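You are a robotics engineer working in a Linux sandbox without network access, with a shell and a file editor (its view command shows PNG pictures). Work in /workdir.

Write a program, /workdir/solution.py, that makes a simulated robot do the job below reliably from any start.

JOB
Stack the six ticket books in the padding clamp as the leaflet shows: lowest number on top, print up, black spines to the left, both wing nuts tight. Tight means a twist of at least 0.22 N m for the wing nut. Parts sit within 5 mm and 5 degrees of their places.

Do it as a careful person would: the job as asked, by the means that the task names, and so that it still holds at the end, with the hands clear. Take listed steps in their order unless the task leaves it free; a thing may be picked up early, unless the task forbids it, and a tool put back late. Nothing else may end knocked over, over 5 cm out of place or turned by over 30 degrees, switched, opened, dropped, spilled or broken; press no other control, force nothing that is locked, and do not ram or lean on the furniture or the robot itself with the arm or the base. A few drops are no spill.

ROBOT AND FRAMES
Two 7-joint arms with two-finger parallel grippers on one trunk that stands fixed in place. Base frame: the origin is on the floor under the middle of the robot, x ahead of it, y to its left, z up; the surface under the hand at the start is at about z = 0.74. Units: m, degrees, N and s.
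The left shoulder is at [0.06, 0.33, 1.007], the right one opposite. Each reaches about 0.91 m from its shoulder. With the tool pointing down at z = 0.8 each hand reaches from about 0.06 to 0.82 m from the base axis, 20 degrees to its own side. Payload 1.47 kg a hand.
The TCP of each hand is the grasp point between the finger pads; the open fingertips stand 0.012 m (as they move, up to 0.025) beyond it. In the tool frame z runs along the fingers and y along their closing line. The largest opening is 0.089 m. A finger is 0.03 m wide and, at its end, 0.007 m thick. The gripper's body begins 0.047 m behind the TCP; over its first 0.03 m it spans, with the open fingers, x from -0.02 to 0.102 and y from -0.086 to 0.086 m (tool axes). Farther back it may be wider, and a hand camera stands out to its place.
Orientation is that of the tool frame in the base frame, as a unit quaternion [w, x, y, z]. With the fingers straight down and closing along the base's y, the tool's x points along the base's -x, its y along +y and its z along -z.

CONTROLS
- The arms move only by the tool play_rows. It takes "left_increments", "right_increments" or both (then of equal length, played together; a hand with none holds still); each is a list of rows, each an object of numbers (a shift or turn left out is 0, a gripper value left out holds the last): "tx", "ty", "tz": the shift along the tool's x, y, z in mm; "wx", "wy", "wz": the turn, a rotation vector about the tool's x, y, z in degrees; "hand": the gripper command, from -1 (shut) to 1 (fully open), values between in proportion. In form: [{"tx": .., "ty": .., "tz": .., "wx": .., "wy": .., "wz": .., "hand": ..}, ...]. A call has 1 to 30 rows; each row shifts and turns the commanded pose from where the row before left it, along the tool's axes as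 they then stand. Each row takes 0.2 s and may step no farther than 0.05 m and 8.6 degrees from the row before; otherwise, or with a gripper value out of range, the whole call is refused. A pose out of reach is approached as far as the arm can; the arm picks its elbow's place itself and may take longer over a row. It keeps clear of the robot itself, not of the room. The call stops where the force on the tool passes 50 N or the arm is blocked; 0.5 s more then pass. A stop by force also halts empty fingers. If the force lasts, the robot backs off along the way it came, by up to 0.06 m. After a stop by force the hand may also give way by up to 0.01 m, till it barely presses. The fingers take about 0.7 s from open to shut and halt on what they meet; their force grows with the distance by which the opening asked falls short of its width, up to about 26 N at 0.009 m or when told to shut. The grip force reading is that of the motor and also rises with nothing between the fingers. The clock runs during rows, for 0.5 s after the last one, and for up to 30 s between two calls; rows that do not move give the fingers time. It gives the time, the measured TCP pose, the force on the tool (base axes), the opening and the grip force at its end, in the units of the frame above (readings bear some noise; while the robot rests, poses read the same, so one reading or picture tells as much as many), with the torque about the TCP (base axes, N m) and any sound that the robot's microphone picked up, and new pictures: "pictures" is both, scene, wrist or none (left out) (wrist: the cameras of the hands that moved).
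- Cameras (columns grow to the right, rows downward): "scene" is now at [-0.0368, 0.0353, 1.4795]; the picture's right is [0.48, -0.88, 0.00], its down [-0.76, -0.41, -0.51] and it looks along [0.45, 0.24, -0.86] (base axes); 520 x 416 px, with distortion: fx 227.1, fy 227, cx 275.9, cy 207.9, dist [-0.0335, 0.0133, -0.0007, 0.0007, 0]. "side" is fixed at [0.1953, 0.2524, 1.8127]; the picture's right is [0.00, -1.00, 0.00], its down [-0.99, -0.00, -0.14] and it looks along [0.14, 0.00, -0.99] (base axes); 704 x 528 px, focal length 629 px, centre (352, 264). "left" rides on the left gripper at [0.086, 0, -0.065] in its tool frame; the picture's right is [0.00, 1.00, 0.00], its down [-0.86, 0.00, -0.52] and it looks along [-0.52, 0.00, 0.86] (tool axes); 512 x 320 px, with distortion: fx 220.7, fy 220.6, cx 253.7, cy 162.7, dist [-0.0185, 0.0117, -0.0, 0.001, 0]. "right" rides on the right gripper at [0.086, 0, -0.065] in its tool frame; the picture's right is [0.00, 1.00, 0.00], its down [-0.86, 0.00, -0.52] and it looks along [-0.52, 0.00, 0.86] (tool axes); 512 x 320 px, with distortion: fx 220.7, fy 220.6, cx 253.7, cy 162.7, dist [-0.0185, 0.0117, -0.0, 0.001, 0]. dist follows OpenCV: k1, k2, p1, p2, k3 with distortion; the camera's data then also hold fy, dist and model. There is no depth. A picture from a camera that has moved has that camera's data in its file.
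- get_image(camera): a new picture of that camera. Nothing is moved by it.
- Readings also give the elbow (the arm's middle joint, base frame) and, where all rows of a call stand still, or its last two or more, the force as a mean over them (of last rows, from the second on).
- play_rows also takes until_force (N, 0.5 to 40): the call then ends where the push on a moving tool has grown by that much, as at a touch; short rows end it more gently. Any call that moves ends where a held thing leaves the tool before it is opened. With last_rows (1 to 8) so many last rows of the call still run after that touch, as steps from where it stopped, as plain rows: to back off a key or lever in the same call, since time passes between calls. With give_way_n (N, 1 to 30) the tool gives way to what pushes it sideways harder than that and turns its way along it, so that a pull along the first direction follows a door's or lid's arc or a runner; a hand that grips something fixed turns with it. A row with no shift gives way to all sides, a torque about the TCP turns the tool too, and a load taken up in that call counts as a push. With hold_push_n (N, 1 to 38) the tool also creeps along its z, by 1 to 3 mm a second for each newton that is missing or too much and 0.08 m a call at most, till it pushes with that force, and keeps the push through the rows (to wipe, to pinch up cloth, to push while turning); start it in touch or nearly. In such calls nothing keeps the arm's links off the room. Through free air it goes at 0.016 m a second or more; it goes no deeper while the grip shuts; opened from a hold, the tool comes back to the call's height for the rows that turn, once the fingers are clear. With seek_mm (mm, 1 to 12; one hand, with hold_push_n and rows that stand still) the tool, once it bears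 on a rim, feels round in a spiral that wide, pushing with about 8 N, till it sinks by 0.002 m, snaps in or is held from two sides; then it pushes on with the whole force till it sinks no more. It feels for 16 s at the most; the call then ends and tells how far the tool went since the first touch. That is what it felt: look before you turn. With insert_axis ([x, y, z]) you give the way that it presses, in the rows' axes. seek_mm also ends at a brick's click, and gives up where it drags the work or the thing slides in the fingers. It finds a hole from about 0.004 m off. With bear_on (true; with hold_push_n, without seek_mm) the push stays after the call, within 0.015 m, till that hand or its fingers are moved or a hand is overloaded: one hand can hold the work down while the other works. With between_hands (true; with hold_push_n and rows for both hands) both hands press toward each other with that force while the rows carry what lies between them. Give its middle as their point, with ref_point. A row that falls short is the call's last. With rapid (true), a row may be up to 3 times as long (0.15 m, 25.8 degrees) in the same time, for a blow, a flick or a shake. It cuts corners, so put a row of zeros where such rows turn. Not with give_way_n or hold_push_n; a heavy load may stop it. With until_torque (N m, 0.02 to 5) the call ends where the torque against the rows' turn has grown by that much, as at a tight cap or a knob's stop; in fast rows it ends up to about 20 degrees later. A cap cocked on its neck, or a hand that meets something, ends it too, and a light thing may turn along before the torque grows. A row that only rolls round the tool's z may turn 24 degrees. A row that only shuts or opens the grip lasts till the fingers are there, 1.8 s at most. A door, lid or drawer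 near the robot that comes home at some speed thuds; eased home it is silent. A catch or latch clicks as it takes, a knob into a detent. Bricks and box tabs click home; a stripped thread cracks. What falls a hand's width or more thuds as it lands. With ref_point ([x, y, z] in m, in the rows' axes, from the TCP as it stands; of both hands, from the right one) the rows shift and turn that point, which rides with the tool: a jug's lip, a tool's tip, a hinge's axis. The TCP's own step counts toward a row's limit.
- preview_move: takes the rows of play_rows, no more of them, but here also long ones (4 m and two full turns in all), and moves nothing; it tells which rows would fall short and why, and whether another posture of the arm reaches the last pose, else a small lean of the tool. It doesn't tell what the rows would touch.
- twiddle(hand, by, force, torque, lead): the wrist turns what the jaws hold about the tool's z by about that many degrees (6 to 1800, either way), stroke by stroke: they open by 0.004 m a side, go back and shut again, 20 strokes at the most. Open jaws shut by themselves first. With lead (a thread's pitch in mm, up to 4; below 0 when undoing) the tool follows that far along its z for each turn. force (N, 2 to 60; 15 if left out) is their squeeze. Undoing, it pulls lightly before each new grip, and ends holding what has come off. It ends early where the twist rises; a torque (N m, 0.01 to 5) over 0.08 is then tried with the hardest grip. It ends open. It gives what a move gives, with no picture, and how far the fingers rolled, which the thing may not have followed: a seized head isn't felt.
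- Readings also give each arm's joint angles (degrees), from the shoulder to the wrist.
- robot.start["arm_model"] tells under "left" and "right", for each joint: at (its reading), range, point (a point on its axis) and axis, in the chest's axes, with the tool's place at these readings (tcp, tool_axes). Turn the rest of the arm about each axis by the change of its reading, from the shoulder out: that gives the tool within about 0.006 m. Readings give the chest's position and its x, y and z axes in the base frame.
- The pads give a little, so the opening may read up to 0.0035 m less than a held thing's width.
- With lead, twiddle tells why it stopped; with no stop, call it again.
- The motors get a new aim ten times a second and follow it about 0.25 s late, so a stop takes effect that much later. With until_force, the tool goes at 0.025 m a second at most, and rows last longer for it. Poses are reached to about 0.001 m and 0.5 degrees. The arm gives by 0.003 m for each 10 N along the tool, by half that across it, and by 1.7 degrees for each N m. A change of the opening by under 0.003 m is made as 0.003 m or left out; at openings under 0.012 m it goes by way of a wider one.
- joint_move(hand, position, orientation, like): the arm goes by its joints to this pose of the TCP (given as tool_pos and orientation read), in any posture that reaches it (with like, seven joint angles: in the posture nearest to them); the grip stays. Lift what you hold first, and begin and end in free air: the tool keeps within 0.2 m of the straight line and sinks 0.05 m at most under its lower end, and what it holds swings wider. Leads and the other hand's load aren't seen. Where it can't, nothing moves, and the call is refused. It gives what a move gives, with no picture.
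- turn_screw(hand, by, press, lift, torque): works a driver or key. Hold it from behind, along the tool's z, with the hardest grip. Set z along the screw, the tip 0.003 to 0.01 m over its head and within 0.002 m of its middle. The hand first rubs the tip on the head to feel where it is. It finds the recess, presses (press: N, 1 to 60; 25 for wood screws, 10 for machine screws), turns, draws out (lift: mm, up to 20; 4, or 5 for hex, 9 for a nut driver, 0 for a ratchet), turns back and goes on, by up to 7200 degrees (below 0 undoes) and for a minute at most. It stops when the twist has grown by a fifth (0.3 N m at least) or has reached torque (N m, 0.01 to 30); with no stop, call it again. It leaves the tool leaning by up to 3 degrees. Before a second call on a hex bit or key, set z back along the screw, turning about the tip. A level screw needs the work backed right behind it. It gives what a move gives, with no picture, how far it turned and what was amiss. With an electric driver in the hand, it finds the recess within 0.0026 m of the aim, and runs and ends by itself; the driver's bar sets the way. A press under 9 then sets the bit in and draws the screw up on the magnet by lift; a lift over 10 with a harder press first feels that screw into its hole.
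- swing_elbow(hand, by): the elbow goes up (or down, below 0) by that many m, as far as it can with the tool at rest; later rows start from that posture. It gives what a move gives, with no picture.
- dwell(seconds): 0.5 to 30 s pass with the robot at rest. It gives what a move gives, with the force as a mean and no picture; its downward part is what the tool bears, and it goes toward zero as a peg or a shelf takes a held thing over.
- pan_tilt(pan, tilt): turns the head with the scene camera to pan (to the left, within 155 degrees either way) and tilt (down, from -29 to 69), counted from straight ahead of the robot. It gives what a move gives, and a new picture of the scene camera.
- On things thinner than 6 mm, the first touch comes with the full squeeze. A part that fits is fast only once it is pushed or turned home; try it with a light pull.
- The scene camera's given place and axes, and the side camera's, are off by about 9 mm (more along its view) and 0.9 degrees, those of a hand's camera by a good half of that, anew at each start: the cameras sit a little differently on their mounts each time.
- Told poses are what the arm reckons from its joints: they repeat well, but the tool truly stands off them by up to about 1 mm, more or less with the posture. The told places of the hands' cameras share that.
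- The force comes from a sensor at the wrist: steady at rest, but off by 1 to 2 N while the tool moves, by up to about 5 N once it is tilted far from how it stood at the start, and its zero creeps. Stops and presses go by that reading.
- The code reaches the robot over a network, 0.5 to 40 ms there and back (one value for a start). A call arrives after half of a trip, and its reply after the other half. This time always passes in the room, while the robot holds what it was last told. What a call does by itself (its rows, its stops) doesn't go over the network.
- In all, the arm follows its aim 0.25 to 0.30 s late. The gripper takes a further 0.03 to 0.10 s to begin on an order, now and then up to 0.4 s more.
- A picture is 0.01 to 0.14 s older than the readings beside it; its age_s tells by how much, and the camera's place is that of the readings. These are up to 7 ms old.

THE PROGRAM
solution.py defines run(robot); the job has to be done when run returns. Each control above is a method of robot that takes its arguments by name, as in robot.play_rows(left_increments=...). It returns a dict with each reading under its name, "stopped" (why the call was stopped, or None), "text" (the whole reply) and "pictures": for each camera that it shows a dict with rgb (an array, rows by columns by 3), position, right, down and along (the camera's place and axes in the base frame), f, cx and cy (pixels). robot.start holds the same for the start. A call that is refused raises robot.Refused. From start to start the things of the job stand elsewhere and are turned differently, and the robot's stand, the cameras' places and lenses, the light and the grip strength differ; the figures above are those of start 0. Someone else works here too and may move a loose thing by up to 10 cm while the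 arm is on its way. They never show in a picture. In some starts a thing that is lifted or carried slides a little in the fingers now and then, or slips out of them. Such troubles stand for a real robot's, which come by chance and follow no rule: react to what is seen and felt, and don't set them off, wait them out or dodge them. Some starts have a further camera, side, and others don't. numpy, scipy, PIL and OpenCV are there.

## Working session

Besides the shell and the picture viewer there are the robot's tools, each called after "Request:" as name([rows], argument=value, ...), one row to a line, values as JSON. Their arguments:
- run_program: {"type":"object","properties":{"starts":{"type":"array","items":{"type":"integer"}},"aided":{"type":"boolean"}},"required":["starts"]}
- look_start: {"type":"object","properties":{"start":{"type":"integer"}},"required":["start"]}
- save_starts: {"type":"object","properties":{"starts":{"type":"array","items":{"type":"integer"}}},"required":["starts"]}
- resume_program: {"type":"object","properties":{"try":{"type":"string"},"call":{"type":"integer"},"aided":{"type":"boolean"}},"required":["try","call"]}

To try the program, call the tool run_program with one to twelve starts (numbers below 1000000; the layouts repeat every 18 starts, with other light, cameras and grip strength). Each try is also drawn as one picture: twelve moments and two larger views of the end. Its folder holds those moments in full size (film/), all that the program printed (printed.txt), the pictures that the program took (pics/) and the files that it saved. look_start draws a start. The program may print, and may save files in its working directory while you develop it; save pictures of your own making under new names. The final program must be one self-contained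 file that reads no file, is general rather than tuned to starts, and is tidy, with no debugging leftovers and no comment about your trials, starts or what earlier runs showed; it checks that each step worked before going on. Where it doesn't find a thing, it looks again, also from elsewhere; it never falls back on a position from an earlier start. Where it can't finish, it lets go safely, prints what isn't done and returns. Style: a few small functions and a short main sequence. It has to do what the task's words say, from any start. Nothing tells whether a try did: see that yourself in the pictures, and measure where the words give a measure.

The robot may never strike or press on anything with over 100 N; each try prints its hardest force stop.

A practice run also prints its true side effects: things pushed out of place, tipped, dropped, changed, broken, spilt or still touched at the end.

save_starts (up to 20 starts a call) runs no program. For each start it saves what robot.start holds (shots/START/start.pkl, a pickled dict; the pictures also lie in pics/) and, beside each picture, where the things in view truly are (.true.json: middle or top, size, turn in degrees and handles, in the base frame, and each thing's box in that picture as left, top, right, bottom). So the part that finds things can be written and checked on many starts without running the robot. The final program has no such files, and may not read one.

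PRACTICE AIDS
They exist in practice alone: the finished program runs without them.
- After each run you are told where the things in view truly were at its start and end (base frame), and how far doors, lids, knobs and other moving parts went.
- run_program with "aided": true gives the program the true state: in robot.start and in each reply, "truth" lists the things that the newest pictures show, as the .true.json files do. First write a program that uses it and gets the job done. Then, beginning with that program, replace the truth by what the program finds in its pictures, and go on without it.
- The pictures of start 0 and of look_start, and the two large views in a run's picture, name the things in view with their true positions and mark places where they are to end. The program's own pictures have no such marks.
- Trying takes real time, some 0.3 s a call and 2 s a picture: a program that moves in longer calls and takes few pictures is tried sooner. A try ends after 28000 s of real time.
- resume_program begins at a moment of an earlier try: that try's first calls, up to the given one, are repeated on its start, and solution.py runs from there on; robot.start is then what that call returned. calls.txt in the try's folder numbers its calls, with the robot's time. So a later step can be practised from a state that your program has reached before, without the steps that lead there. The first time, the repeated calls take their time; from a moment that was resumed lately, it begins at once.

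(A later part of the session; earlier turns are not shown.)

View /workdir/tmp/a.png

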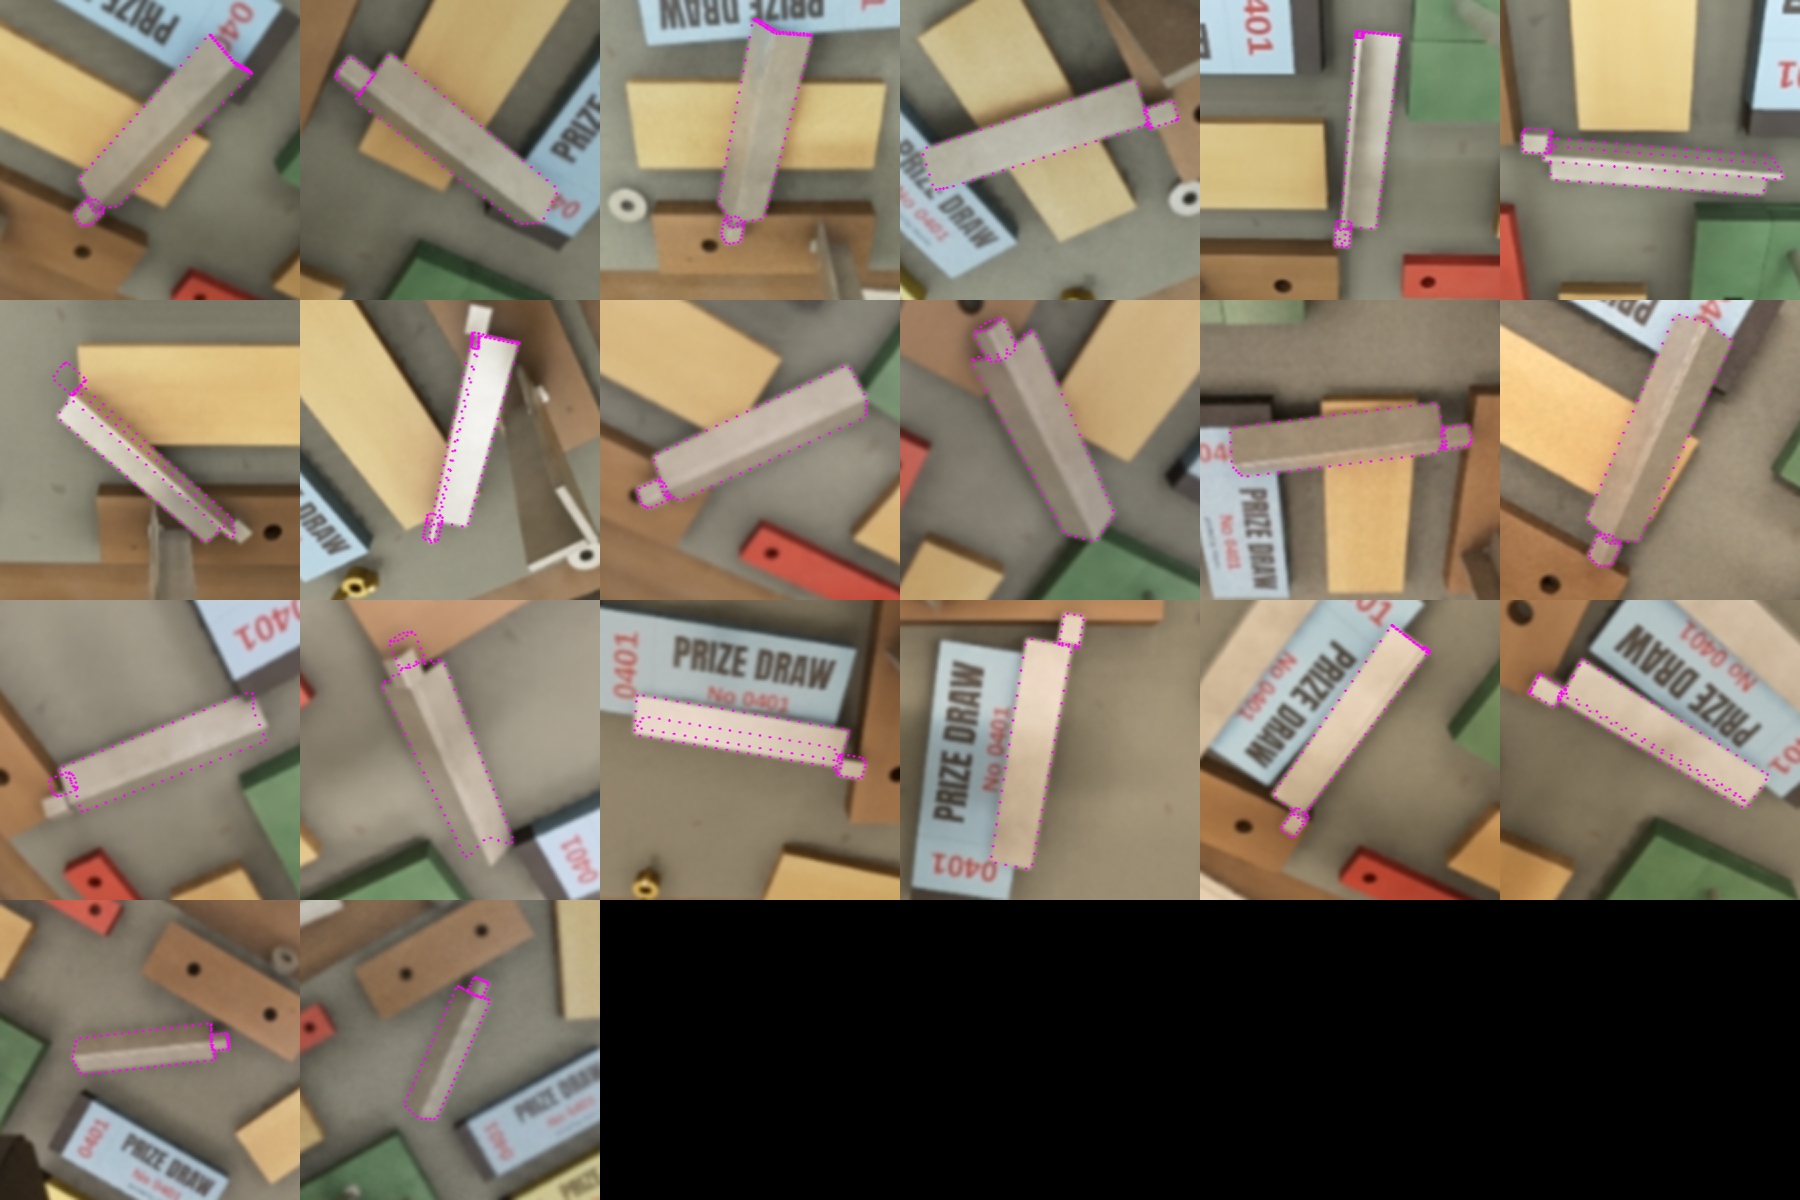

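```bash
cd /workdir && ls && wc -l src/*.py && cat src/a_core.py src/b_vision.py
```

```text
body.py
build.py
exp_lib.py
lib0.py
pics
runs
shots
solution.py
src
start0
tmp
  265 src/a_core.py
  204 src/b_vision.py
   56 src/c_parts.py
  165 src/d_find.py
   50 src/e_plan.py
  361 src/f_bench.py
   97 src/zz_hooks.py
 1198 total
"""Stacks six ticket books in the padding clamp and tightens its wing nuts.

Poses are 4 x 4 matrices in the robot's base frame, in m. A part's own frame has its origin in the middle
of its underside, x across it and y along it (a book's spine is at +y).
"""
import copy
from collections import namedtuple

import cv2
import numpy as np
from numpy.linalg import inv, norm
from PIL import Image, ImageDraw, ImageFont
from scipy.spatial.transform import Rotation


class Trouble(Exception):
    """A step didn't work."""


# ---------------------------------------------------------------- geometry

X, Y, UP = np.eye(3)


def turn(axis, degrees):
    return Rotation.from_rotvec(np.multiply(axis, degrees), degrees=True).as_matrix()


def rotvec(R):
    return Rotation.from_matrix(R).as_rotvec(degrees=True)


def wrap(degrees, period=360):
    return (degrees + period / 2) % period - period / 2


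def heading(v):
    return np.degrees(np.arctan2(v[1], v[0]))


def unit(v):
    return v / (norm(v, axis=-1, keepdims=True) + 1e-12)


def angle(a, b):
    return np.degrees(np.arccos(np.clip(a @ b, -1, 1)))


def swing(a, b, share=1.0):
    """That share of the shortest rotation that takes the unit vector a to b."""
    return turn(unit(np.cross(a, b)), share * angle(a, b))


def pose(p=(0, 0, 0), R=np.eye(3)):
    T = np.eye(4)
    T[:3, :3], T[:3, 3] = R, p
    return T


def shifted(T, v):
    return pose(T[:3, 3] + v, T[:3, :3])


def nudged(T, change):
    """T after a shift and a turn (in radians) along its own axes."""
    return T @ pose(change[:3], cv2.Rodrigues(change[3:])[0])


def apply(T, points):
    return np.asarray(points) @ T[:3, :3].T + T[:3, 3]


def distance(A, B):
    return norm(A[:3, 3] - B[:3, 3])


def down(yaw, lean=0):
    """Tool axes: fingers down, the camera's side towards yaw, the fingers leaning that way by lean."""
    return turn(UP, yaw) @ np.diag([1.0, -1.0, -1.0]) @ turn(Y, lean)


def yaw_and_lean(T):
    lean = swing(-UP, T[:3, 2])
    return heading(lean.T @ T[:3, 0]), rotvec(lean)


def box_points(low, high, gap):
    axes = [np.linspace(a, b, int((b - a) / gap) + 2) for a, b in zip(low, high)]
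    return np.stack(np.meshgrid(*axes), -1).reshape(-1, 3)


def block(T, size, margin=0.0, gap=1.0):
    """Points that fill a box standing on T."""
    return apply(T, box_points(np.multiply(size, [-0.5, -0.5, 0]) - margin, np.multiply(size, [0.5, 0.5, 1]) + margin, gap))


def outside(points, T, size):
    """How far each point is from a box standing on T; below zero inside it."""
    return (np.abs(apply(inv(T), points) - size[2] / 2 * UP) - np.divide(size, 2)).max(-1)


def clearance(points, boxes):
    return min(outside(points, T, size).min() for T, size in boxes)


# ---------------------------------------------------------------- the arms

OPEN, REACH, WRIST, TRAVEL_HEIGHT, ELBOW_HEIGHT = 0.089, 0.7, 160, 0.985, 1.16
CAMERA = pose([0.086, 0, -0.065], turn(UP, 90) @ turn(X, -31.15))


def fingertip(opening):
    """How far the fingertips stand beyond the TCP; the fingers swing on links."""
    return np.sqrt(0.055 ** 2 - (opening / 2 - 0.009) ** 2) - 0.0308


def finger(opening):
    """Points that fill the finger on the tool's +y side."""
    tip, face = fingertip(opening), opening / 2
    return np.r_[box_points([-0.015, face, tip - 0.006], [0.015, face + 0.008, tip], 0.008),
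                 box_points([-0.015, face, tip - 0.04], [0.015, face + 0.015, tip - 0.007], 0.012)]


def hand(opening):
    """Points that fill the fingers, their links, the gripper's body, the camera and the wrist."""
    side = np.r_[finger(opening), box_points([-0.015, 0, -0.09], [0.015, opening / 2 + 0.04, -0.035], 0.02)]
    return np.r_[side, side * [1, -1, 1], box_points([0.075, -0.013, -0.095], [0.11, 0.013, -0.058], 0.015),
                 box_points([-0.058, -0.045, -0.3], [0.045, 0.045, -0.078], 0.035)]


def vantage(target, yaw, lean, away):
    """The tool pose from which the camera sees target a little above the picture's middle."""
    camera = pose(R=down(yaw, lean)) @ CAMERA
    return pose(target - apply(camera, [0, -0.1 * away, away]), down(yaw, lean))


class Arm:
    """One arm. It keeps track of the commanded pose, since rows count from there."""

    def __init__(self, robot, side):
        self.robot, self.side, self.reading = robot, side, robot.start
        self.shoulder = np.add(robot.start["chest position"], robot.start["arm_model"][side]["point"][0])
        self.outward = np.sign(self.shoulder[1])
        self.mount, self.aim = CAMERA, self.pose
        self.held, self.source = None, None  # a held part's pose in the tool's frame, and where it was taken from
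        about = self.bearing(self.aim) + self.outward * self.get("joint angles")[6]
        self.yaw = about + wrap(yaw_and_lean(self.aim)[0] - about)

    def get(self, name):
        return self.reading[f"{self.side}_{name}"]

    @property
    def pose(self):
        return pose(self.get("tool_pos"), Rotation.from_quat(self.get("orientation"), scalar_first=True).as_matrix())

    @property
    def opening(self):
        return self.get("width")

    def stretch(self, T):
        """The way from the shoulder to the wrist, with the tool at T."""
        return apply(T, -0.25 * UP) - self.shoulder

    def forearm(self, T):
        """Points along the middle of the forearm, with the tool at T and the elbow rather low."""
        way = self.stretch(T)
        return self.shoulder + np.linspace(way, way * [0.4, 0.4, 0] + 0.1 * UP, 8)

    def bearing(self, T):
        return heading(self.stretch(T))

    def twist(self, T):
        return wrap(yaw_and_lean(T)[0] - self.bearing(T))

    def effort(self, T):
        """Near zero for an easy pose; it grows steeply towards the limits of the reach and of the wrist."""
        way = self.stretch(T)
        far, near, twist = norm(way) / REACH, 0.18 / norm(way[:2]), self.twist(T) / WRIST
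        return (far ** 16 + far ** 80) / 2 + near ** 6 + twist ** 16

    def aloft(self, T):
        """T raised till the hand and its load clear everything, and drawn in to where the arm reaches."""
        hang = 0 if self.held is None else max(0, norm(self.held[:3, 3]) - 0.045)
        T = shifted(T, max(0, TRAVEL_HEIGHT + hang - T[2, 3]) * UP)
        way = self.stretch(T)
        excess = max(0, norm(way[:2]) - np.sqrt(max(REACH ** 2 - way[2] ** 2, 0.1)))
        return shifted(T, -excess * unit(way * [1, 1, 0]))

    def rows_to(self, T, step, pace=8.4):
        start, yaw0, lean0 = self.aim[:3, 3], self.yaw, yaw_and_lean(self.aim)[1]
        yaw, lean = self.bearing(T) + self.twist(T), yaw_and_lean(T)[1]
        count = int(max(distance(T, self.aim) / step, (abs(yaw - yaw0) + norm(lean - lean0)) / pace)) + 1
        rows = []
        for s in np.arange(1, count + 1) / count:
            self.yaw = yaw0 + s * (yaw - yaw0)
            after = pose(start + s * (T[:3, 3] - start), turn(lean0 + s * (lean - lean0), 1) @ down(self.yaw))
            change = inv(self.aim) @ after
            values = np.r_[change[:3, 3] * 1000, rotvec(change[:3, :3])]
            rows.append(dict(zip(("tx", "ty", "tz", "wx", "wy", "wz"), values.tolist())))
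            self.aim = after
        return rows

    def can_reach(self, T):
        twin = copy.copy(self)
        rows = [row for via in (self.aloft(self.aim), self.aloft(T), T) for row in twin.rows_to(via, 0.2, 30)]
        return not any("fall short" in key for key in self.robot.preview_move(**{f"{self.side}_increments": rows}))

    def play(self, rows, batch=30, **options):
        """Plays the rows; False if they were stopped or the hand didn't get there. Aloft, it keeps the elbow up."""
        for first in range(0, len(rows), batch):
            self.reading = self.robot.play_rows(**{f"{self.side}_increments": rows[first:first + batch]}, **options)
            if self.reading["stopped"]:
                break
            if self.get("elbow")[2] < ELBOW_HEIGHT and self.pose[2, 3] > TRAVEL_HEIGHT - 0.01:
                self.reading = self.robot.swing_elbow(hand=self.side, by=0.2)
        error = inv(self.aim) @ self.pose
        shift, twist = error[:3, 3], np.radians(rotvec(error[:3, :3]))
        arrived = not self.reading["stopped"] and norm(shift) < 0.004 and norm(twist) < 0.05
        self.aim = nudged(self.aim, 0.5 * np.r_[shift, twist]) if arrived else self.pose
        self.yaw += wrap(yaw_and_lean(self.aim)[0] - self.yaw)
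        return arrived

    def move(self, *poses, step=0.045, opening=None, **options):
        """Goes through the poses; False if it didn't get to the last."""
        rows = [row for T in poses for row in self.rows_to(T, step)]
        if opening is not None:
            rows[0]["hand"] = 2 * opening / OPEN - 1
        return self.play(rows + [{}], **options)

    def feel(self, T, force=3, step=0.002):
        """Goes slowly to T or till the hand meets something. Gives the way that is left."""
        way = unit(T[:3, 3] - self.aim[:3, 3])
        self.move(T, step=max(step, distance(T, self.aim) / 28), until_force=force)
        return (T[:3, 3] - self.pose[:3, 3]) @ way

    def seek(self, reach):
        """Presses the held part down lightly and feels round till it sinks in."""
        self.play([{}] * 3, hold_push_n=4, seek_mm=reach, insert_axis=(-self.aim[2, :3]).tolist())

    def travel(self, T, opening=None):
        """Goes up, across and down to T."""
        self.move(self.aloft(self.aim), self.aloft(T), T, opening=opening, batch=10)
        if self.reading["stopped"]:
            raise Trouble(f"the {self.side} arm was stopped: {self.reading['stopped']}")

    def park(self):
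        self.move(self.aloft(self.aim), pose(self.shoulder + [0.22, 0.19 * self.outward, 0.04], down(0)))

    def roll(self, degrees, **options):
        """Turns the tool clockwise about its own axis; False if that was stopped."""
        count, halfway = int(abs(degrees) / 23) + 1, self.yaw - degrees / 2
        self.aim = self.aim @ pose(R=turn(UP, degrees))
        done = self.play([{"wz": degrees / count}] * count + [{}], **options)
        self.yaw = halfway + wrap(self.yaw - halfway)
        return done

    def grip(self, opening):
        self.play([{"hand": 2 * opening / OPEN - 1}])

    def release(self, opening):
        self.grip(opening)
        self.held = None

    def look(self):
        return View(self.robot.get_image(camera=self.side)["pictures"][self.side], self)


# ---------------------------------------------------------------- pictures

CELL = 0.003
GRID = np.stack(np.meshgrid(np.arange(0.1, 0.9, CELL), np.arange(-0.7, 0.9, CELL), [0.0], indexing="ij"), -1)[:, :, 0]


def sample(image, pixels, method=cv2.INTER_CUBIC):
    return cv2.remap(image, pixels.astype(np.float32), None, method)


def blur(image, sigma):
    return cv2.GaussianBlur(image, (0, 0), sigma)


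def relative_colours(image):
    """Two colour ratios and the brightness, as logarithms, less the mat's: that takes out the light and the cast."""
    red, green, blue = np.moveaxis(np.log(image + 10), -1, 0)
    colours, mat = np.stack([red - green, green - blue, 0.3 * green], -1), np.array([0.03, 0.13, 1.49])
    for radius in (0.14, 0.1, 0.06):
        near = norm(colours - mat, axis=-1) < radius
        mat = np.median(colours[near], axis=0) if near.any() else mat
    return (colours - mat).astype(np.float32)


def colour_gap(colours, glare, shade):
    """How far the colours are from the line between glare and shade."""
    offset, line = colours - glare, shade - glare
    return norm(offset - np.clip(offset @ line / (line @ line), 0, 1)[..., None] * line, axis=-1)


class View:
    """A hand camera's picture, placed by the tool's pose and the camera's measured mount."""

    def __init__(self, picture, arm):
        self.image = blur(picture["rgb"].astype(np.float32), 0.7)
        self.focal, self.centre = np.array([picture["f"], picture["fy"]]), np.array([picture["cx"], picture["cy"]])
        self.distortion = picture["dist"]
        axes = np.c_[picture["right"], picture["down"], picture["along"]] @ CAMERA[:3, :3].T
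        self.tool = pose(arm.get("tool_pos"), Rotation.from_matrix(axes).as_matrix())
        self.camera = self.tool @ arm.mount
        self.colours = relative_colours(self.image)
        self.gaps = {name: colour_gap(self.colours, *np.float32(tint)) for name, tint in TINTS.items()}
        self.least_gap = np.minimum(np.min(list(self.gaps.values()), axis=0), 0.12)
        self.free = np.pad(np.ones(np.subtract(self.image.shape[:2], 8), np.uint8), 4)
        self.free = self.without(apply(self.tool, (finger(arm.opening) + link) * [1, side, 1])
                                 for side in (1, -1) for link in ([0, 0, 0], [0, 0.012, -0.025])).free

    def pixels(self, local):
        """Where points, given in the camera's frame, show in the picture."""
        k1, k2, p1, p2, _ = self.distortion
        xy = local[..., :2] / np.maximum(local[..., 2:], 1e-3)
        r2 = np.minimum((xy ** 2).sum(-1, keepdims=True), 4)
        gain = 1 + k1 * r2 + k2 * r2 ** 2 + 2 * (xy @ [p2, p1])[..., None]
        return (xy * gain + r2 * [p2, p1]) * self.focal + self.centre

    def project(self, points):
        return self.pixels(apply(inv(self.camera), points))

    def without(self, bodies):
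        """This view, less the parts that the bodies cover; each is given by its corners."""
        view = copy.copy(self)
        view.free = self.free.copy()
        for points in bodies:
            cv2.fillConvexPoly(view.free, cv2.convexHull(self.project(points).clip(-3000, 3000).astype(np.int32)), 0)
        return view

    def at(self, image, points):
        """The values of an image the size of this picture at rows of points; zero where they are hidden."""
        return sample(image * self.free, self.project(points), cv2.INTER_LINEAR)

    def painted(self, colours):
        """The image of where, of all known colours, one of these is the nearest."""
        return (np.min([self.gaps[colour] for colour in colours], axis=0) <= self.least_gap).astype(np.float32)

    def brass(self):
        """The image of where there is brass."""
        warmth, yellowness = self.colours[..., 0], self.colours[..., 1]
        return ((yellowness - warmth > 0.15) & (warmth > 0.03) & (yellowness > 0.25)).astype(np.float32)

    def steel(self):
        """The image of where there is bare steel."""
        gap = colour_gap(self.colours, *np.float32([(-0.01, -0.1, 0.15), (0.055, 0.025, 0.01)]))
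        return (gap < np.minimum(self.gaps["mat"], 0.045)).astype(np.float32)

    def contrast(self):
        """The image of the edges' strength, from 0 to 1."""
        slope = norm(np.dstack([cv2.Sobel(self.image, -1, 1, 0), cv2.Sobel(self.image, -1, 0, 1)]), axis=-1)
        return np.clip(slope / 48 - 0.17, 0, 1)

    def find_edges(self, edges, local, reach):
        """The edges that show with the model at local, where the picture has them, their normals and weights."""
        points = apply(local, edges[:, 0])
        facing = np.einsum("nkj,nj->nk", edges[:, 2:] @ local[:3, :3].T, points) < 0
        pixels = self.pixels(points)
        shown = facing.all(1) & (sample(self.free, pixels[None], cv2.INTER_NEAREST)[0] > 0)
        if not shown.any():
            return np.zeros((0, 3)), np.zeros((0, 2)), np.zeros((0, 2)), np.zeros(0)
        edges, pixels = edges[shown], pixels[shown]
        normals = unit(self.pixels(apply(local, edges[:, 0] + 1e-4 * edges[:, 1])) - pixels)[:, ::-1] * [1, -1]
        steps = np.arange(-reach - 1, reach + 1.1, 0.5)
        profile = sample(self.image, pixels[:, None] + steps[:, None] * normals[:, None])
        slope = norm(profile[:, 2:] - profile[:, :-2], axis=2)
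        before, middle, after, steps = slope[:, :-2], slope[:, 1:-1], slope[:, 2:], steps[2:-2]
        peaks = middle * (middle > before) * (middle >= after)
        best = np.arange(len(peaks)), np.argmax(np.sqrt(peaks) * np.exp(-(steps / reach) ** 2), 1)
        offset = steps[best[1]] + 0.25 * ((before - after) / np.minimum(before + after - 2 * middle, -1e-6))[best]
        return edges[:, 0], pixels + offset[:, None] * normals, normals, np.minimum(peaks[best] / 10, 1) ** 2


def align(views, edges, locate, spread, reaches):
    """Fits the values that locate turns into the model's pose in each camera. Gives them and the share that fits."""
    def misses(values):
        return np.concatenate([((view.pixels(apply(local, points)) - pixels) * normals).sum(1)
                               for view, local, (points, pixels, normals, _) in zip(views, locate(values), found)])

    values = np.zeros(len(spread))
    for reach in reaches:
        found = [view.find_edges(edges, local, reach) for view, local in zip(views, locate(values))]
        weights, miss = np.concatenate([f[3] for f in found]), misses(values)
        slopes = np.stack([misses(values + 1e-3 * change) - miss for change in np.diag(spread)], 1) * 1e3
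        step = np.zeros(len(spread))
        for _ in range(4):
            weighted = slopes.T * weights / (1 + ((miss + slopes @ step) / (reach / 4)) ** 2)
            step = -np.linalg.solve(weighted @ slopes + np.eye(len(spread)), weighted @ miss + values / spread)
        values = values + step * spread
    return values, (weights * np.exp(-misses(values) ** 2)).sum() / max(len(weights), 30)


def fit(views, edges, T, spread, reaches=(8, 5, 3, 2, 2)):
    """The pose near T at which the edges match the views, and the share of them that do."""
    cameras = [inv(view.camera) for view in views]
    values, score = align(views, edges, lambda v: [c @ nudged(T, v) for c in cameras], np.array(spread), reaches)
    return nudged(T, values), score


def best_fit(views, edges, starts, spread, reaches=(8, 5, 3, 2, 2)):
    return max((fit(views, edges, T, spread, reaches) for T in starts), key=lambda found: found[1])


def peaks_of(plan, least):
    """Where on the grid the plan peaks at that value or more, the highest first."""
    peaks = np.argwhere((plan == cv2.dilate(plan, np.ones((15, 15)))) & (plan >= least))
    return sorted(map(tuple, peaks), key=lambda cell: -plan[cell])


def rectangles(plan, size, count):
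    """Poses on the grid of rectangles that the plan fills, with little of it around; the best first."""
    steps = CELL * np.arange(-int(size[1] / 2 / CELL) - 8, int(size[1] / 2 / CELL) + 9)
    offsets = np.stack(np.meshgrid(steps, steps, [0.0], indexing="ij"), -1)[:, :, 0]
    yaws, scores = range(-90, 90, 5), []
    for yaw in yaws:
        beyond = (np.abs(offsets @ turn(UP, yaw))[..., :2] - np.divide(size[:2], 2)).max(-1)
        inner, border = beyond < 0, (beyond > 0.003) & (beyond < 0.012)
        scores.append(cv2.filter2D(plan, -1, inner / inner.sum() - border / border.sum(), borderType=cv2.BORDER_CONSTANT))
    best = np.argmax(scores, axis=0)
    return [pose(GRID[cell], turn(UP, yaws[best[cell]])) for cell in peaks_of(blur(np.max(scores, axis=0), 1), 0.2)[:count]]


# ---------------------------------------------------------------- the parts

def rectangle(x, y):
    return np.array([[x, y], [-x, y], [-x, -y], [x, -y]]) / 2


def circle(diameter):
    angles = np.radians(np.arange(0, 360, 15))
    return np.c_[np.cos(angles), np.sin(angles)] * diameter / 2 * 1.008


def edge(a, b, faces, gap):
    """Samples of the edge from a to b: place, direction and two normals that must face the camera."""
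    count = max(1, round(norm(b - a) / gap))
    return [[a + (b - a) * (k + 0.5) / count, unit(b - a), *faces] for k in range(count)]


def sides(polygon, z):
    corners = np.c_[polygon, np.full(len(polygon), z)]
    return zip(corners, np.roll(corners, -1, axis=0))


def mark(polygon, z, facing=UP, gap=0.003):
    """The edges of a hole or a print in a flat face."""
    return np.array([s for a, b in sides(polygon, z) for s in edge(a, b, (facing, facing), gap)])


def prism(polygon, low, high, gap=0.003):
    """The edges of an upright prism over an anticlockwise polygon."""
    samples = [*mark(polygon, high, UP, gap), *mark(polygon, low, -UP, gap)]
    normals = [unit(np.cross(b - a, UP)) for a, b in sides(polygon, low)]
    for (a, b), normal, before in zip(sides(polygon, low), normals, np.roll(normals, 1, axis=0)):
        rise = (high - low) * UP
        samples += edge(a, b, (UP, normal), gap) + edge(a + rise, b + rise, (-UP, normal), gap)
        samples += edge(a, a + rise, (normal, -before), gap) + edge(a, a + rise, (-normal, before), gap)
    return np.array(samples)


def ring(diameter, bore, height):
    return np.r_[prism(circle(diameter), 0, height), mark(circle(bore), height), mark(circle(bore), 0, -UP)]


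def placed(T, edges):
    return np.concatenate([apply(T, edges[:, :1]), edges[:, 1:] @ T[:3, :3].T], axis=1)
```

```bash
cd /workdir && cat src/c_parts.py src/d_find.py
```

```text
TINTS = {  # each colour in glare and in shade, as relative_colours gives it
    "mat": [(0, -0.015, 0.04), (0, 0.03, -0.08)], "black": [(0.03, -0.03, -0.17), (0, -0.05, -0.45)],
    "wood": [(0.16, 0.1, -0.02), (0.24, 0.25, -0.12)], "tan": [(0.05, 0.14, 0.13), (0.16, 0.26, 0.09)],
    "base": [(-0.1, 0.03, 0.07), (-0.32, 0.23, -0.03)], "red": [(0.5, 0.02, -0.03), (0.95, 0.1, -0.18)],
    "orange": [(0.15, 0.31, 0.09), (0.32, 0.55, 0.05)], "blue": [(-0.11, -0.15, 0.15), (-0.2, -0.23, 0.09)],
    "green": [(-0.12, 0.11, 0.14), (-0.2, 0.24, 0.11)], "pink": [(0.11, -0.13, 0.12), (0.29, -0.13, 0.08)],
    "yellow": [(0, 0.13, 0.15), (0.08, 0.75, 0.11)], "white": [(0.02, 0, 0.14), (0, -0.1, 0.16)]}
NUMBERS = {"0001": "white", "0101": "yellow", "0201": "pink", "0301": "green", "0401": "blue", "0501": "orange"}
PAPERS = ["tan", *NUMBERS.values()]
TABLE, MAT_TOP = 0.74, 0.752
PLATE, SEAT, ROD_TOP, ROD_Y, PEG, SPINE, PITCH = 0.022, 0.162, 0.173, 0.108, 0.013, 0.013, 0.00125
SOCKET = np.array([0.028, 0.0725])
ANGLE_BAR = np.array([[1.5, 1.5], [-20, 1.5], [-20, -1.5], [-1.5, -1.5], [-1.5, -20], [1.5, -20]]) / 1000
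WING = np.array([[8.5, 3.5], [17.5, 9], [20, 16.3], [18, 20.7], [13.2, 21.2], [7.7, 12.5]]) / 1000

# A way to hold a part: the point midway between the fingers, the tool's axes, the part's width there, how far the
# fingertips go beyond that point, and whether the part can be put in its place when held so.
Pinch = namedtuple("Pinch", "centre axes width bite final")
Pinch.opening = property(lambda pinch: min(pinch.width + 0.016, 0.06))
# turns: the turns about its upright axis with which a part fits its place equally well.
Kind = namedtuple("Kind", "name colours size edges pinches turns", defaults=((), (0,)))


def slab(name, colours, size, marks=(), offset=0.0, turns=(0, 180)):
    """A flat part, held across at offset from its middle towards the hand's camera, or else further out."""
    width, length, height = size
    pinches = [Pinch((0, side * along, height / 2), down(side * 90), width, height / 2 - 0.002, along == offset)
               for side in (1, -1) for along in (offset, 0.035, -0.035)]
    edges = [prism(rectangle(width, length), 0, height)] + [mark(polygon, height) for polygon in marks]
    return Kind(name, colours, size, np.concatenate(edges), pinches, turns)


MAT = slab("mat", ["mat"], (0.31, 0.78, MAT_TOP - TABLE))
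HOLDER = slab("guides' holder", ["wood"], (0.048, 0.14, 0.018))
BASE = slab("clamp", ["base"], (0.104, 0.256, PLATE), [rectangle(0.01, 0.01) + SOCKET * [1, side] for side in (1, -1)])
CLAMP_EDGES = np.concatenate([BASE.edges] + [mark(circle(0.007) + [0, y], ROD_TOP) for y in (ROD_Y, -ROD_Y)])
BOARD = slab("pressing board", PAPERS, (0.052, 0.14, 0.012), offset=-0.009)
BOOK = slab("ticket book", PAPERS, (0.052, 0.14, 0.016), [rectangle(0.052, SPINE) + [0, 0.0635]], -0.009, (0,))
BAR = slab("top bar", ["red"], (0.028, 0.248, 0.012), [circle(0.01) + [0, y] for y in (ROD_Y, -ROD_Y)], 0.03)
GUIDE = Kind("corner guide", None, (0.04, 0.04, 0.125),
             np.concatenate([prism(ANGLE_BAR, PEG, 0.125, 0.006), mark(ANGLE_BAR, 0.125, UP, 0.002),
                             prism(rectangle(0.009, 0.009), 0, PEG)]),
             [Pinch((-0.00925, -0.00925, 0.111), down(yaw), 0.0215, 0.012, True) for yaw in (0, 90)]
             + [Pinch((x, y, z), down(yaw, lean), width, bite, z > 0.1 and lean > 0)  # for a guide that lies
                for x, y, side, width, bite in ((-0.012, 0, 0, 0.003, 0.004), (0, -0.012, 90, 0.003, 0.004),
                                                (-0.00925, -0.00925, 225, 0.0304, 0.003))
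                for z in (0.108, 0.07, 0.035) for yaw, lean in ((side, 90), (side + 180, -90))])
COLLAR = Kind("collar", None, (0.024, 0.024, 0.008), ring(0.024, 0.009, 0.008),
              [Pinch((0, 0, 0.004), down(yaw), 0.024, 0.005, True) for yaw in range(0, 360, 15)], range(0, 360, 60))
NUT = Kind("wing nut", None, (0.04, 0.04, 0.021),
           np.concatenate([ring(0.018, 0.008, 0.012)] + [
               placed(pose(R=turn(UP, yaw) @ turn(X, 90)), prism(WING, -0.00175, 0.00175, 0.002)) for yaw in (0, 180)]),
           [Pinch((0, 0, 0.006), down(yaw), 0.018, 0.004, True) for yaw in (0, 180)]
           + [Pinch((0, 0, 0.016), down(yaw), 0.04, 0.012, False) for yaw in (90, -90)], range(0, 360, 60))


# ---------------------------------------------------------------- finding the parts

FLAT = (0.005, 0.005, 1e-5, 1e-5, 1e-5, 0.05)  # how far a fit may stray along and about a part's axes
LOOSE = (0.008, 0.008, 0.004, 0.1, 0.1, 0.1)
RANDOM = np.random.default_rng(0)


def middle(kind, T):
    return apply(T, kind.size[2] / 2 * UP)


def face(kind, T):
    """A row of points all over the top of a flat part at T."""
    width, length, height = kind.size
    return apply(T, box_points([-0.42 * width, -0.48 * length, height], [0.42 * width, 0.48 * length, height], length / 45))[None]


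def likeness(view, kind, T):
    """How much the top of a flat part at T looks like its kind: by its colour, and by its print or the lack of it."""
    top = face(kind, T)
    top = top[view.at(np.float32(1), top) > 0.99][None]
    if top.shape[1] < 150:
        return 0
    share, brightness = view.at(view.painted(kind.colours), top).mean(), view.at(view.colours[..., 2], top)[0]
    if kind is not BOOK:
        return share ** 2 * np.exp(-(kind is BOARD) * (brightness.std() / 0.04) ** 2)
    x, y, _ = apply(inv(T), top[0]).T
    ink = (y > kind.size[1] / 2 - SPINE) + 0.6 * ((abs(x - 0.011) < 0.0075) & (abs(y + 0.023) < 0.04))
    return 1.6 * np.sqrt(share) * max(0, unit(ink.mean() - ink) @ unit(brightness - brightness.mean())) ** 2


def outlines(view, kind, height, region=True):
    """Rough poses at that height, within a region of the grid, of patches with a flat part's colour and size."""
    plan = view.at(view.painted(kind.colours), GRID + (height + kind.size[2]) * UP) * region
    return [shifted(T, height * UP) for T in rectangles(plan, kind.size, 2 + 2 * len(kind.colours))]


def find_slabs(view, kind, height, region=True, least=0.3):
    """The poses of the flat parts of a kind that lie at that height, the best match first."""
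    found = []
    for rough in outlines(view, kind, height, region):
        fits = [fit([view], kind.edges, rough @ pose(R=turn(UP, yaw)) @ pose([x, y, 0]), FLAT, (6, 4, 3, 2, 2))
                for yaw in ((0, 180) if kind is BOOK else (0,))
                for x, y in ((0, 0), (0, 0.007), (0, 0.013), (0.005, 0), (-0.005, 0))]
        found.append(max(((score * likeness(view, kind, T), T) for T, score in fits), key=lambda pair: pair[0]))
    return [T for score, T in sorted(found, key=lambda pair: -pair[0]) if score > least]


def read_number(view, T):
    """The number on the stub of the book at T, or None if it can't be read."""
    def match(number):
        sheet = Image.new("L", (240, 90))
        ImageDraw.Draw(sheet).text((5, 5), number, 255, ImageFont.load_default(60), stroke_width=2)
        lettering = blur(np.pad(np.float32(sheet.crop(sheet.getbbox()).resize((70, 23))), 2), 1)
        return cv2.matchTemplate(ink, lettering, cv2.TM_CCOEFF_NORMED).max()

    stub = np.stack(np.meshgrid(np.arange(-0.024, 0.024, 0.0005), np.arange(0.052, 0.032, -0.0005), BOOK.size[2]), -1)
    ink = -sample(view.image[..., 1], view.project(apply(T, stub[:, :, 0])))
    number = max(NUMBERS, key=match)
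    return number if match(number) > 0.5 else None


def find_guides(view, holders):
    """The one of these holder poses that has guides standing in it, and the guides' poses."""
    def guide_in(socket):
        starts = [socket @ pose(R=turn(UP, yaw)) for yaw in range(0, 360, 90)]
        return best_fit([view], GUIDE.edges, starts, (0.002, 0.002, 0.0005, 0.02, 0.02, 0.15), (5, 3, 2, 2, 2))

    found = [[guide_in(holder @ pose([0, y, 0.005])) for y in (0.035, -0.035)] for holder in holders]
    best = np.argmax([first[1] + second[1] for first, second in found])
    return holders[best], [T for T, score in found[best] if score > 0.45]


def find_lying(views, rough):
    """The pose of a guide that lies along the y axis of rough, and how well it fits."""
    def tried(T, reaches):
        T, score = fit(views, edges, T, (0.005, 0.005, 0.008, 0.06, 0.06, 0.3), reaches)
        return T, score * np.sqrt(np.mean([view.at(cue, apply(T, body)[None]) for view, cue in zip(views, cues)]))

    centre, cues = pose([-0.005, -0.005, GUIDE.size[2] / 2]), [view.steel() for view in views]
    edges, body = placed(inv(centre), GUIDE.edges), box_points([-0.003, -0.003, -0.045], [0.003, 0.003, 0.058], 0.003)
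    starts = [shifted(rough, rise * UP) @ pose(R=turn(X, way) @ turn(UP, roll))
              for rise in (-0.008, 0.008) for way in (90, -90) for roll in range(0, 360, 30)]
    T, _ = max((tried(start, (12, 8, 5, 3, 2, 2)) for start in starts), key=lambda found: found[1])
    starts = [T] + [nudged(T, change) for change in RANDOM.normal(0, [0.002, 0.002, 0.006, 0.02, 0.02, 0.3], (30, 6))]
    T, score = max((tried(start, (4, 3, 2, 2, 2)) for start in starts), key=lambda found: found[1])
    return T @ inv(centre), score


def signs(view, kind):
    """A plan of where a nut seems to lie, by its brass, or a collar, as a spot on mat or wood unlike all round it."""
    def around(image, cells):
        return blur(view.at(image, points), cells)

    points = GRID + MAT_TOP * UP
    if kind is NUT:
        return around(view.brass(), 3)
    plan = sample(np.log(view.image + 10), view.project(points), cv2.INTER_LINEAR)
    ring_cells = np.round(9 * turn(UP * np.arange(48)[:, None], 7.5)[:, 0, :2]).astype(int)
    unlike = np.min([norm(plan - np.roll(plan, cell, (0, 1)), axis=-1) for cell in ring_cells], axis=0)
    ground = around(view.painted(["mat", "wood"]), 7) / (around(np.float32(1), 7) + 0.01)
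    return 5 * blur(unlike * (view.at(np.float32(1), points) > 0.99), 2) * ground * (around(view.brass(), 3) < 0.1)


def find_attitude(views, kind, near, count=200):
    """The pose of a collar or a nut, however it lies, from close views, and how well it fits."""
    def cover(R, p):
        points = outline @ R.transpose(0, 2, 1) + p[:, None]
        return sum(sample(cue, view.project(points), cv2.INTER_LINEAR).mean(1) for view, cue in zip(views, cues))

    def refined(starts, reach):
        return best_fit(views, edges, starts, [0.003] * 3 + [0.3] * 3, (reach, 3, 2, 2, 2))

    middle = pose(kind.size[2] / 2 * UP)
    edges = placed(inv(middle), kind.edges)
    outline = RANDOM.permutation(np.unique(edges[:, 0].round(4), axis=0))[:90]
    cues = [blur(view.brass(), 1) if kind is NUT else blur(view.contrast(), 1.5) for view in views]
    R = Rotation.from_euler("ZYZ", RANDOM.uniform(0, 2 * np.pi, (count, 3))).as_matrix()
    p = RANDOM.normal(near, 0.005, (count, 3))
    for size in np.geomspace(1, 0.15, 60):
        new_R, new_p = R @ turn(RANDOM.normal(0, 23, (count, 3)), size), RANDOM.normal(p, 0.003 * size)
        better = cover(new_R, new_p) > cover(R, p)
        R[better], p[better] = new_R[better], new_p[better]
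    T, _ = refined(map(pose, p, R), 5)
    T, score = refined([T] + [nudged(T, change) for change in RANDOM.normal(0, [0.001] * 3 + [0.3] * 3, (count // 2, 6))], 2)
    T = T @ pose(R=turn(X, 180 * (kind is COLLAR and T[2, 2] < 0))) @ inv(middle)
    points = apply(T, kind.edges[:, 0])
    brassy = np.mean([view.at(view.brass(), points[None]) for view in views]) > 0.3
    return T, score * (brassy == (kind is NUT) and points[:, 2].min() > TABLE - 0.004)


def settled(T, kind):
    """T put level, if it is nearly so."""
    if angle(T[:3, 2], UP) > 5:
        return T
    return pose(middle(kind, T), swing(T[:3, 2], UP) @ T[:3, :3]) @ pose(-kind.size[2] / 2 * UP)


def fit_level(view, kind, T):
    """The pose of a part that may have slid and turned on the table since it was at T, and how well it fits."""
    centre = pose(middle(kind, T))
    moved, score = fit([view], placed(inv(centre) @ T, kind.edges), centre, FLAT, (4, 3, 2, 2))
    return moved @ inv(centre) @ T, score


def calibrate(views, start):
    """The camera's mount and the clamp's pose that best explain these views of the clamp, and how well."""
    def locate(values):
        mount, clamp = nudged(CAMERA, values[:6]), nudged(start, values[6:12])
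        return [inv(view.tool @ mount) @ shifted(clamp, error) for view, error in zip(views, values[12:].reshape(-1, 3))]

    spread = np.r_[0.004, 0.004, 0.007, [0.01] * 3, np.multiply(FLAT, 2), [0.0003] * 3 * len(views)]
    values, score = align(views, CLAMP_EDGES, locate, spread, (14, 10, 7, 5, 3, 2, 2))
    return nudged(CAMERA, values[:6]), nudged(start, values[6:12]), score


def find_in_hand(view, kind, expected):
    """The pose of a held part in the tool's frame; it may have slid or tipped between the pads."""
    slides = [pose([x, 0, z], turn(Y, tip)) for x, z, tip in
              ((0, 0, 0), (0.008, 0, 0), (-0.008, 0, 0), (0, 0.006, 0), (0, 0, 10), (0, 0, -10))]
    T, score = best_fit([view], placed(expected, kind.edges), [view.tool @ slide for slide in slides],
                        (0.005, 0.0003, kind.size[1] / 70, 0.004, 0.1, 0.004), (12, 8, 5, 3, 2, 2))
    return inv(view.tool) @ T @ expected, score
```

```bash
cd /workdir && cat src/e_plan.py
```

```text
# ---------------------------------------------------------------- choosing a grasp

LEANS = range(-30, 61, 15)
Item = namedtuple("Item", "kind T views")
# held: the part's pose in the tool's frame. goal: its pose in the clamp's frame, or None to set it down for a new grip.
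Plan = namedtuple("Plan", "cost arm item pinch held goal")


def lies(item):
    return item.kind is GUIDE and item.T[2, 2] < 0.7


def crowding(tool, opening, boxes):
    """Near zero if the hand has room between the boxes; it grows steeply as it comes to touch one."""
    return np.exp(min(1 - clearance(apply(tool, hand(opening)), boxes) / 0.0015, 12))


def clear_of_mat(tool, pinch, mat):
    """The tool drawn back along its axis till the fingers clear the mat and the table."""
    side = np.r_[finger(pinch.width), finger(pinch.opening)]
    points = apply(tool, np.r_[side, side * [1, -1, 1]])
    over_mat = (abs(apply(inv(mat), points)[:, :2]) < np.divide(MAT.size[:2], 2) + 0.002).all(1)
    return tool @ pose(max(0, (np.where(over_mat, MAT_TOP, TABLE) + 0.0003 - points[:, 2]).max()) / tool[2, 2] * UP)


def grasps(kind, T, mat):
    """The pinches that the hand can lean to for the part at T, with the tool's pose and how far the pads overlap."""
    for pinch in kind.pinches:
        square = T @ pose(pinch.centre, pinch.axes)
        frames = [square]
        if kind in (COLLAR, NUT) and abs(square[2, 1]) < 0.5:
            frames += [pose(square[:3, 3], down(heading(square[:3, 1]) + 90, lean)) @ pose(slide * X)
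                       for lean in LEANS[:5] for slide in (0, 0.007, -0.007, 0.011, -0.011)]
        for frame in frames:
            if frame[2, 2] < -0.85 and abs(frame[2, 1]) < 0.42:
                tool = clear_of_mat(frame @ pose((pinch.bite - fingertip(pinch.width)) * UP), pinch, mat)
                x, _, z = apply(inv(tool) @ square, np.outer([0.5, -0.5], pinch.width * Y)).T
                final = pinch.final and angle(frame[:3, 2], square[:3, 2]) < 3
                yield pinch._replace(final=final), tool, min(fingertip(pinch.width) - z.max(), 0.015 - abs(x).max())


def landing(kind, pinch, held):
    """How badly a held part lands when it is set down at the best lean of the tool, and that lean."""
    def badness(up):
        drop = (apply(held, kind.edges[:, 0]) @ up).min() - (finger(pinch.width) @ up).min()
        return angle(held[:3, 2], up) / 30 + max(0, drop) / 0.02

    return min((badness(down(0, lean)[2]), lean) for lean in LEANS) if kind in (COLLAR, NUT) else (0, 0)
```

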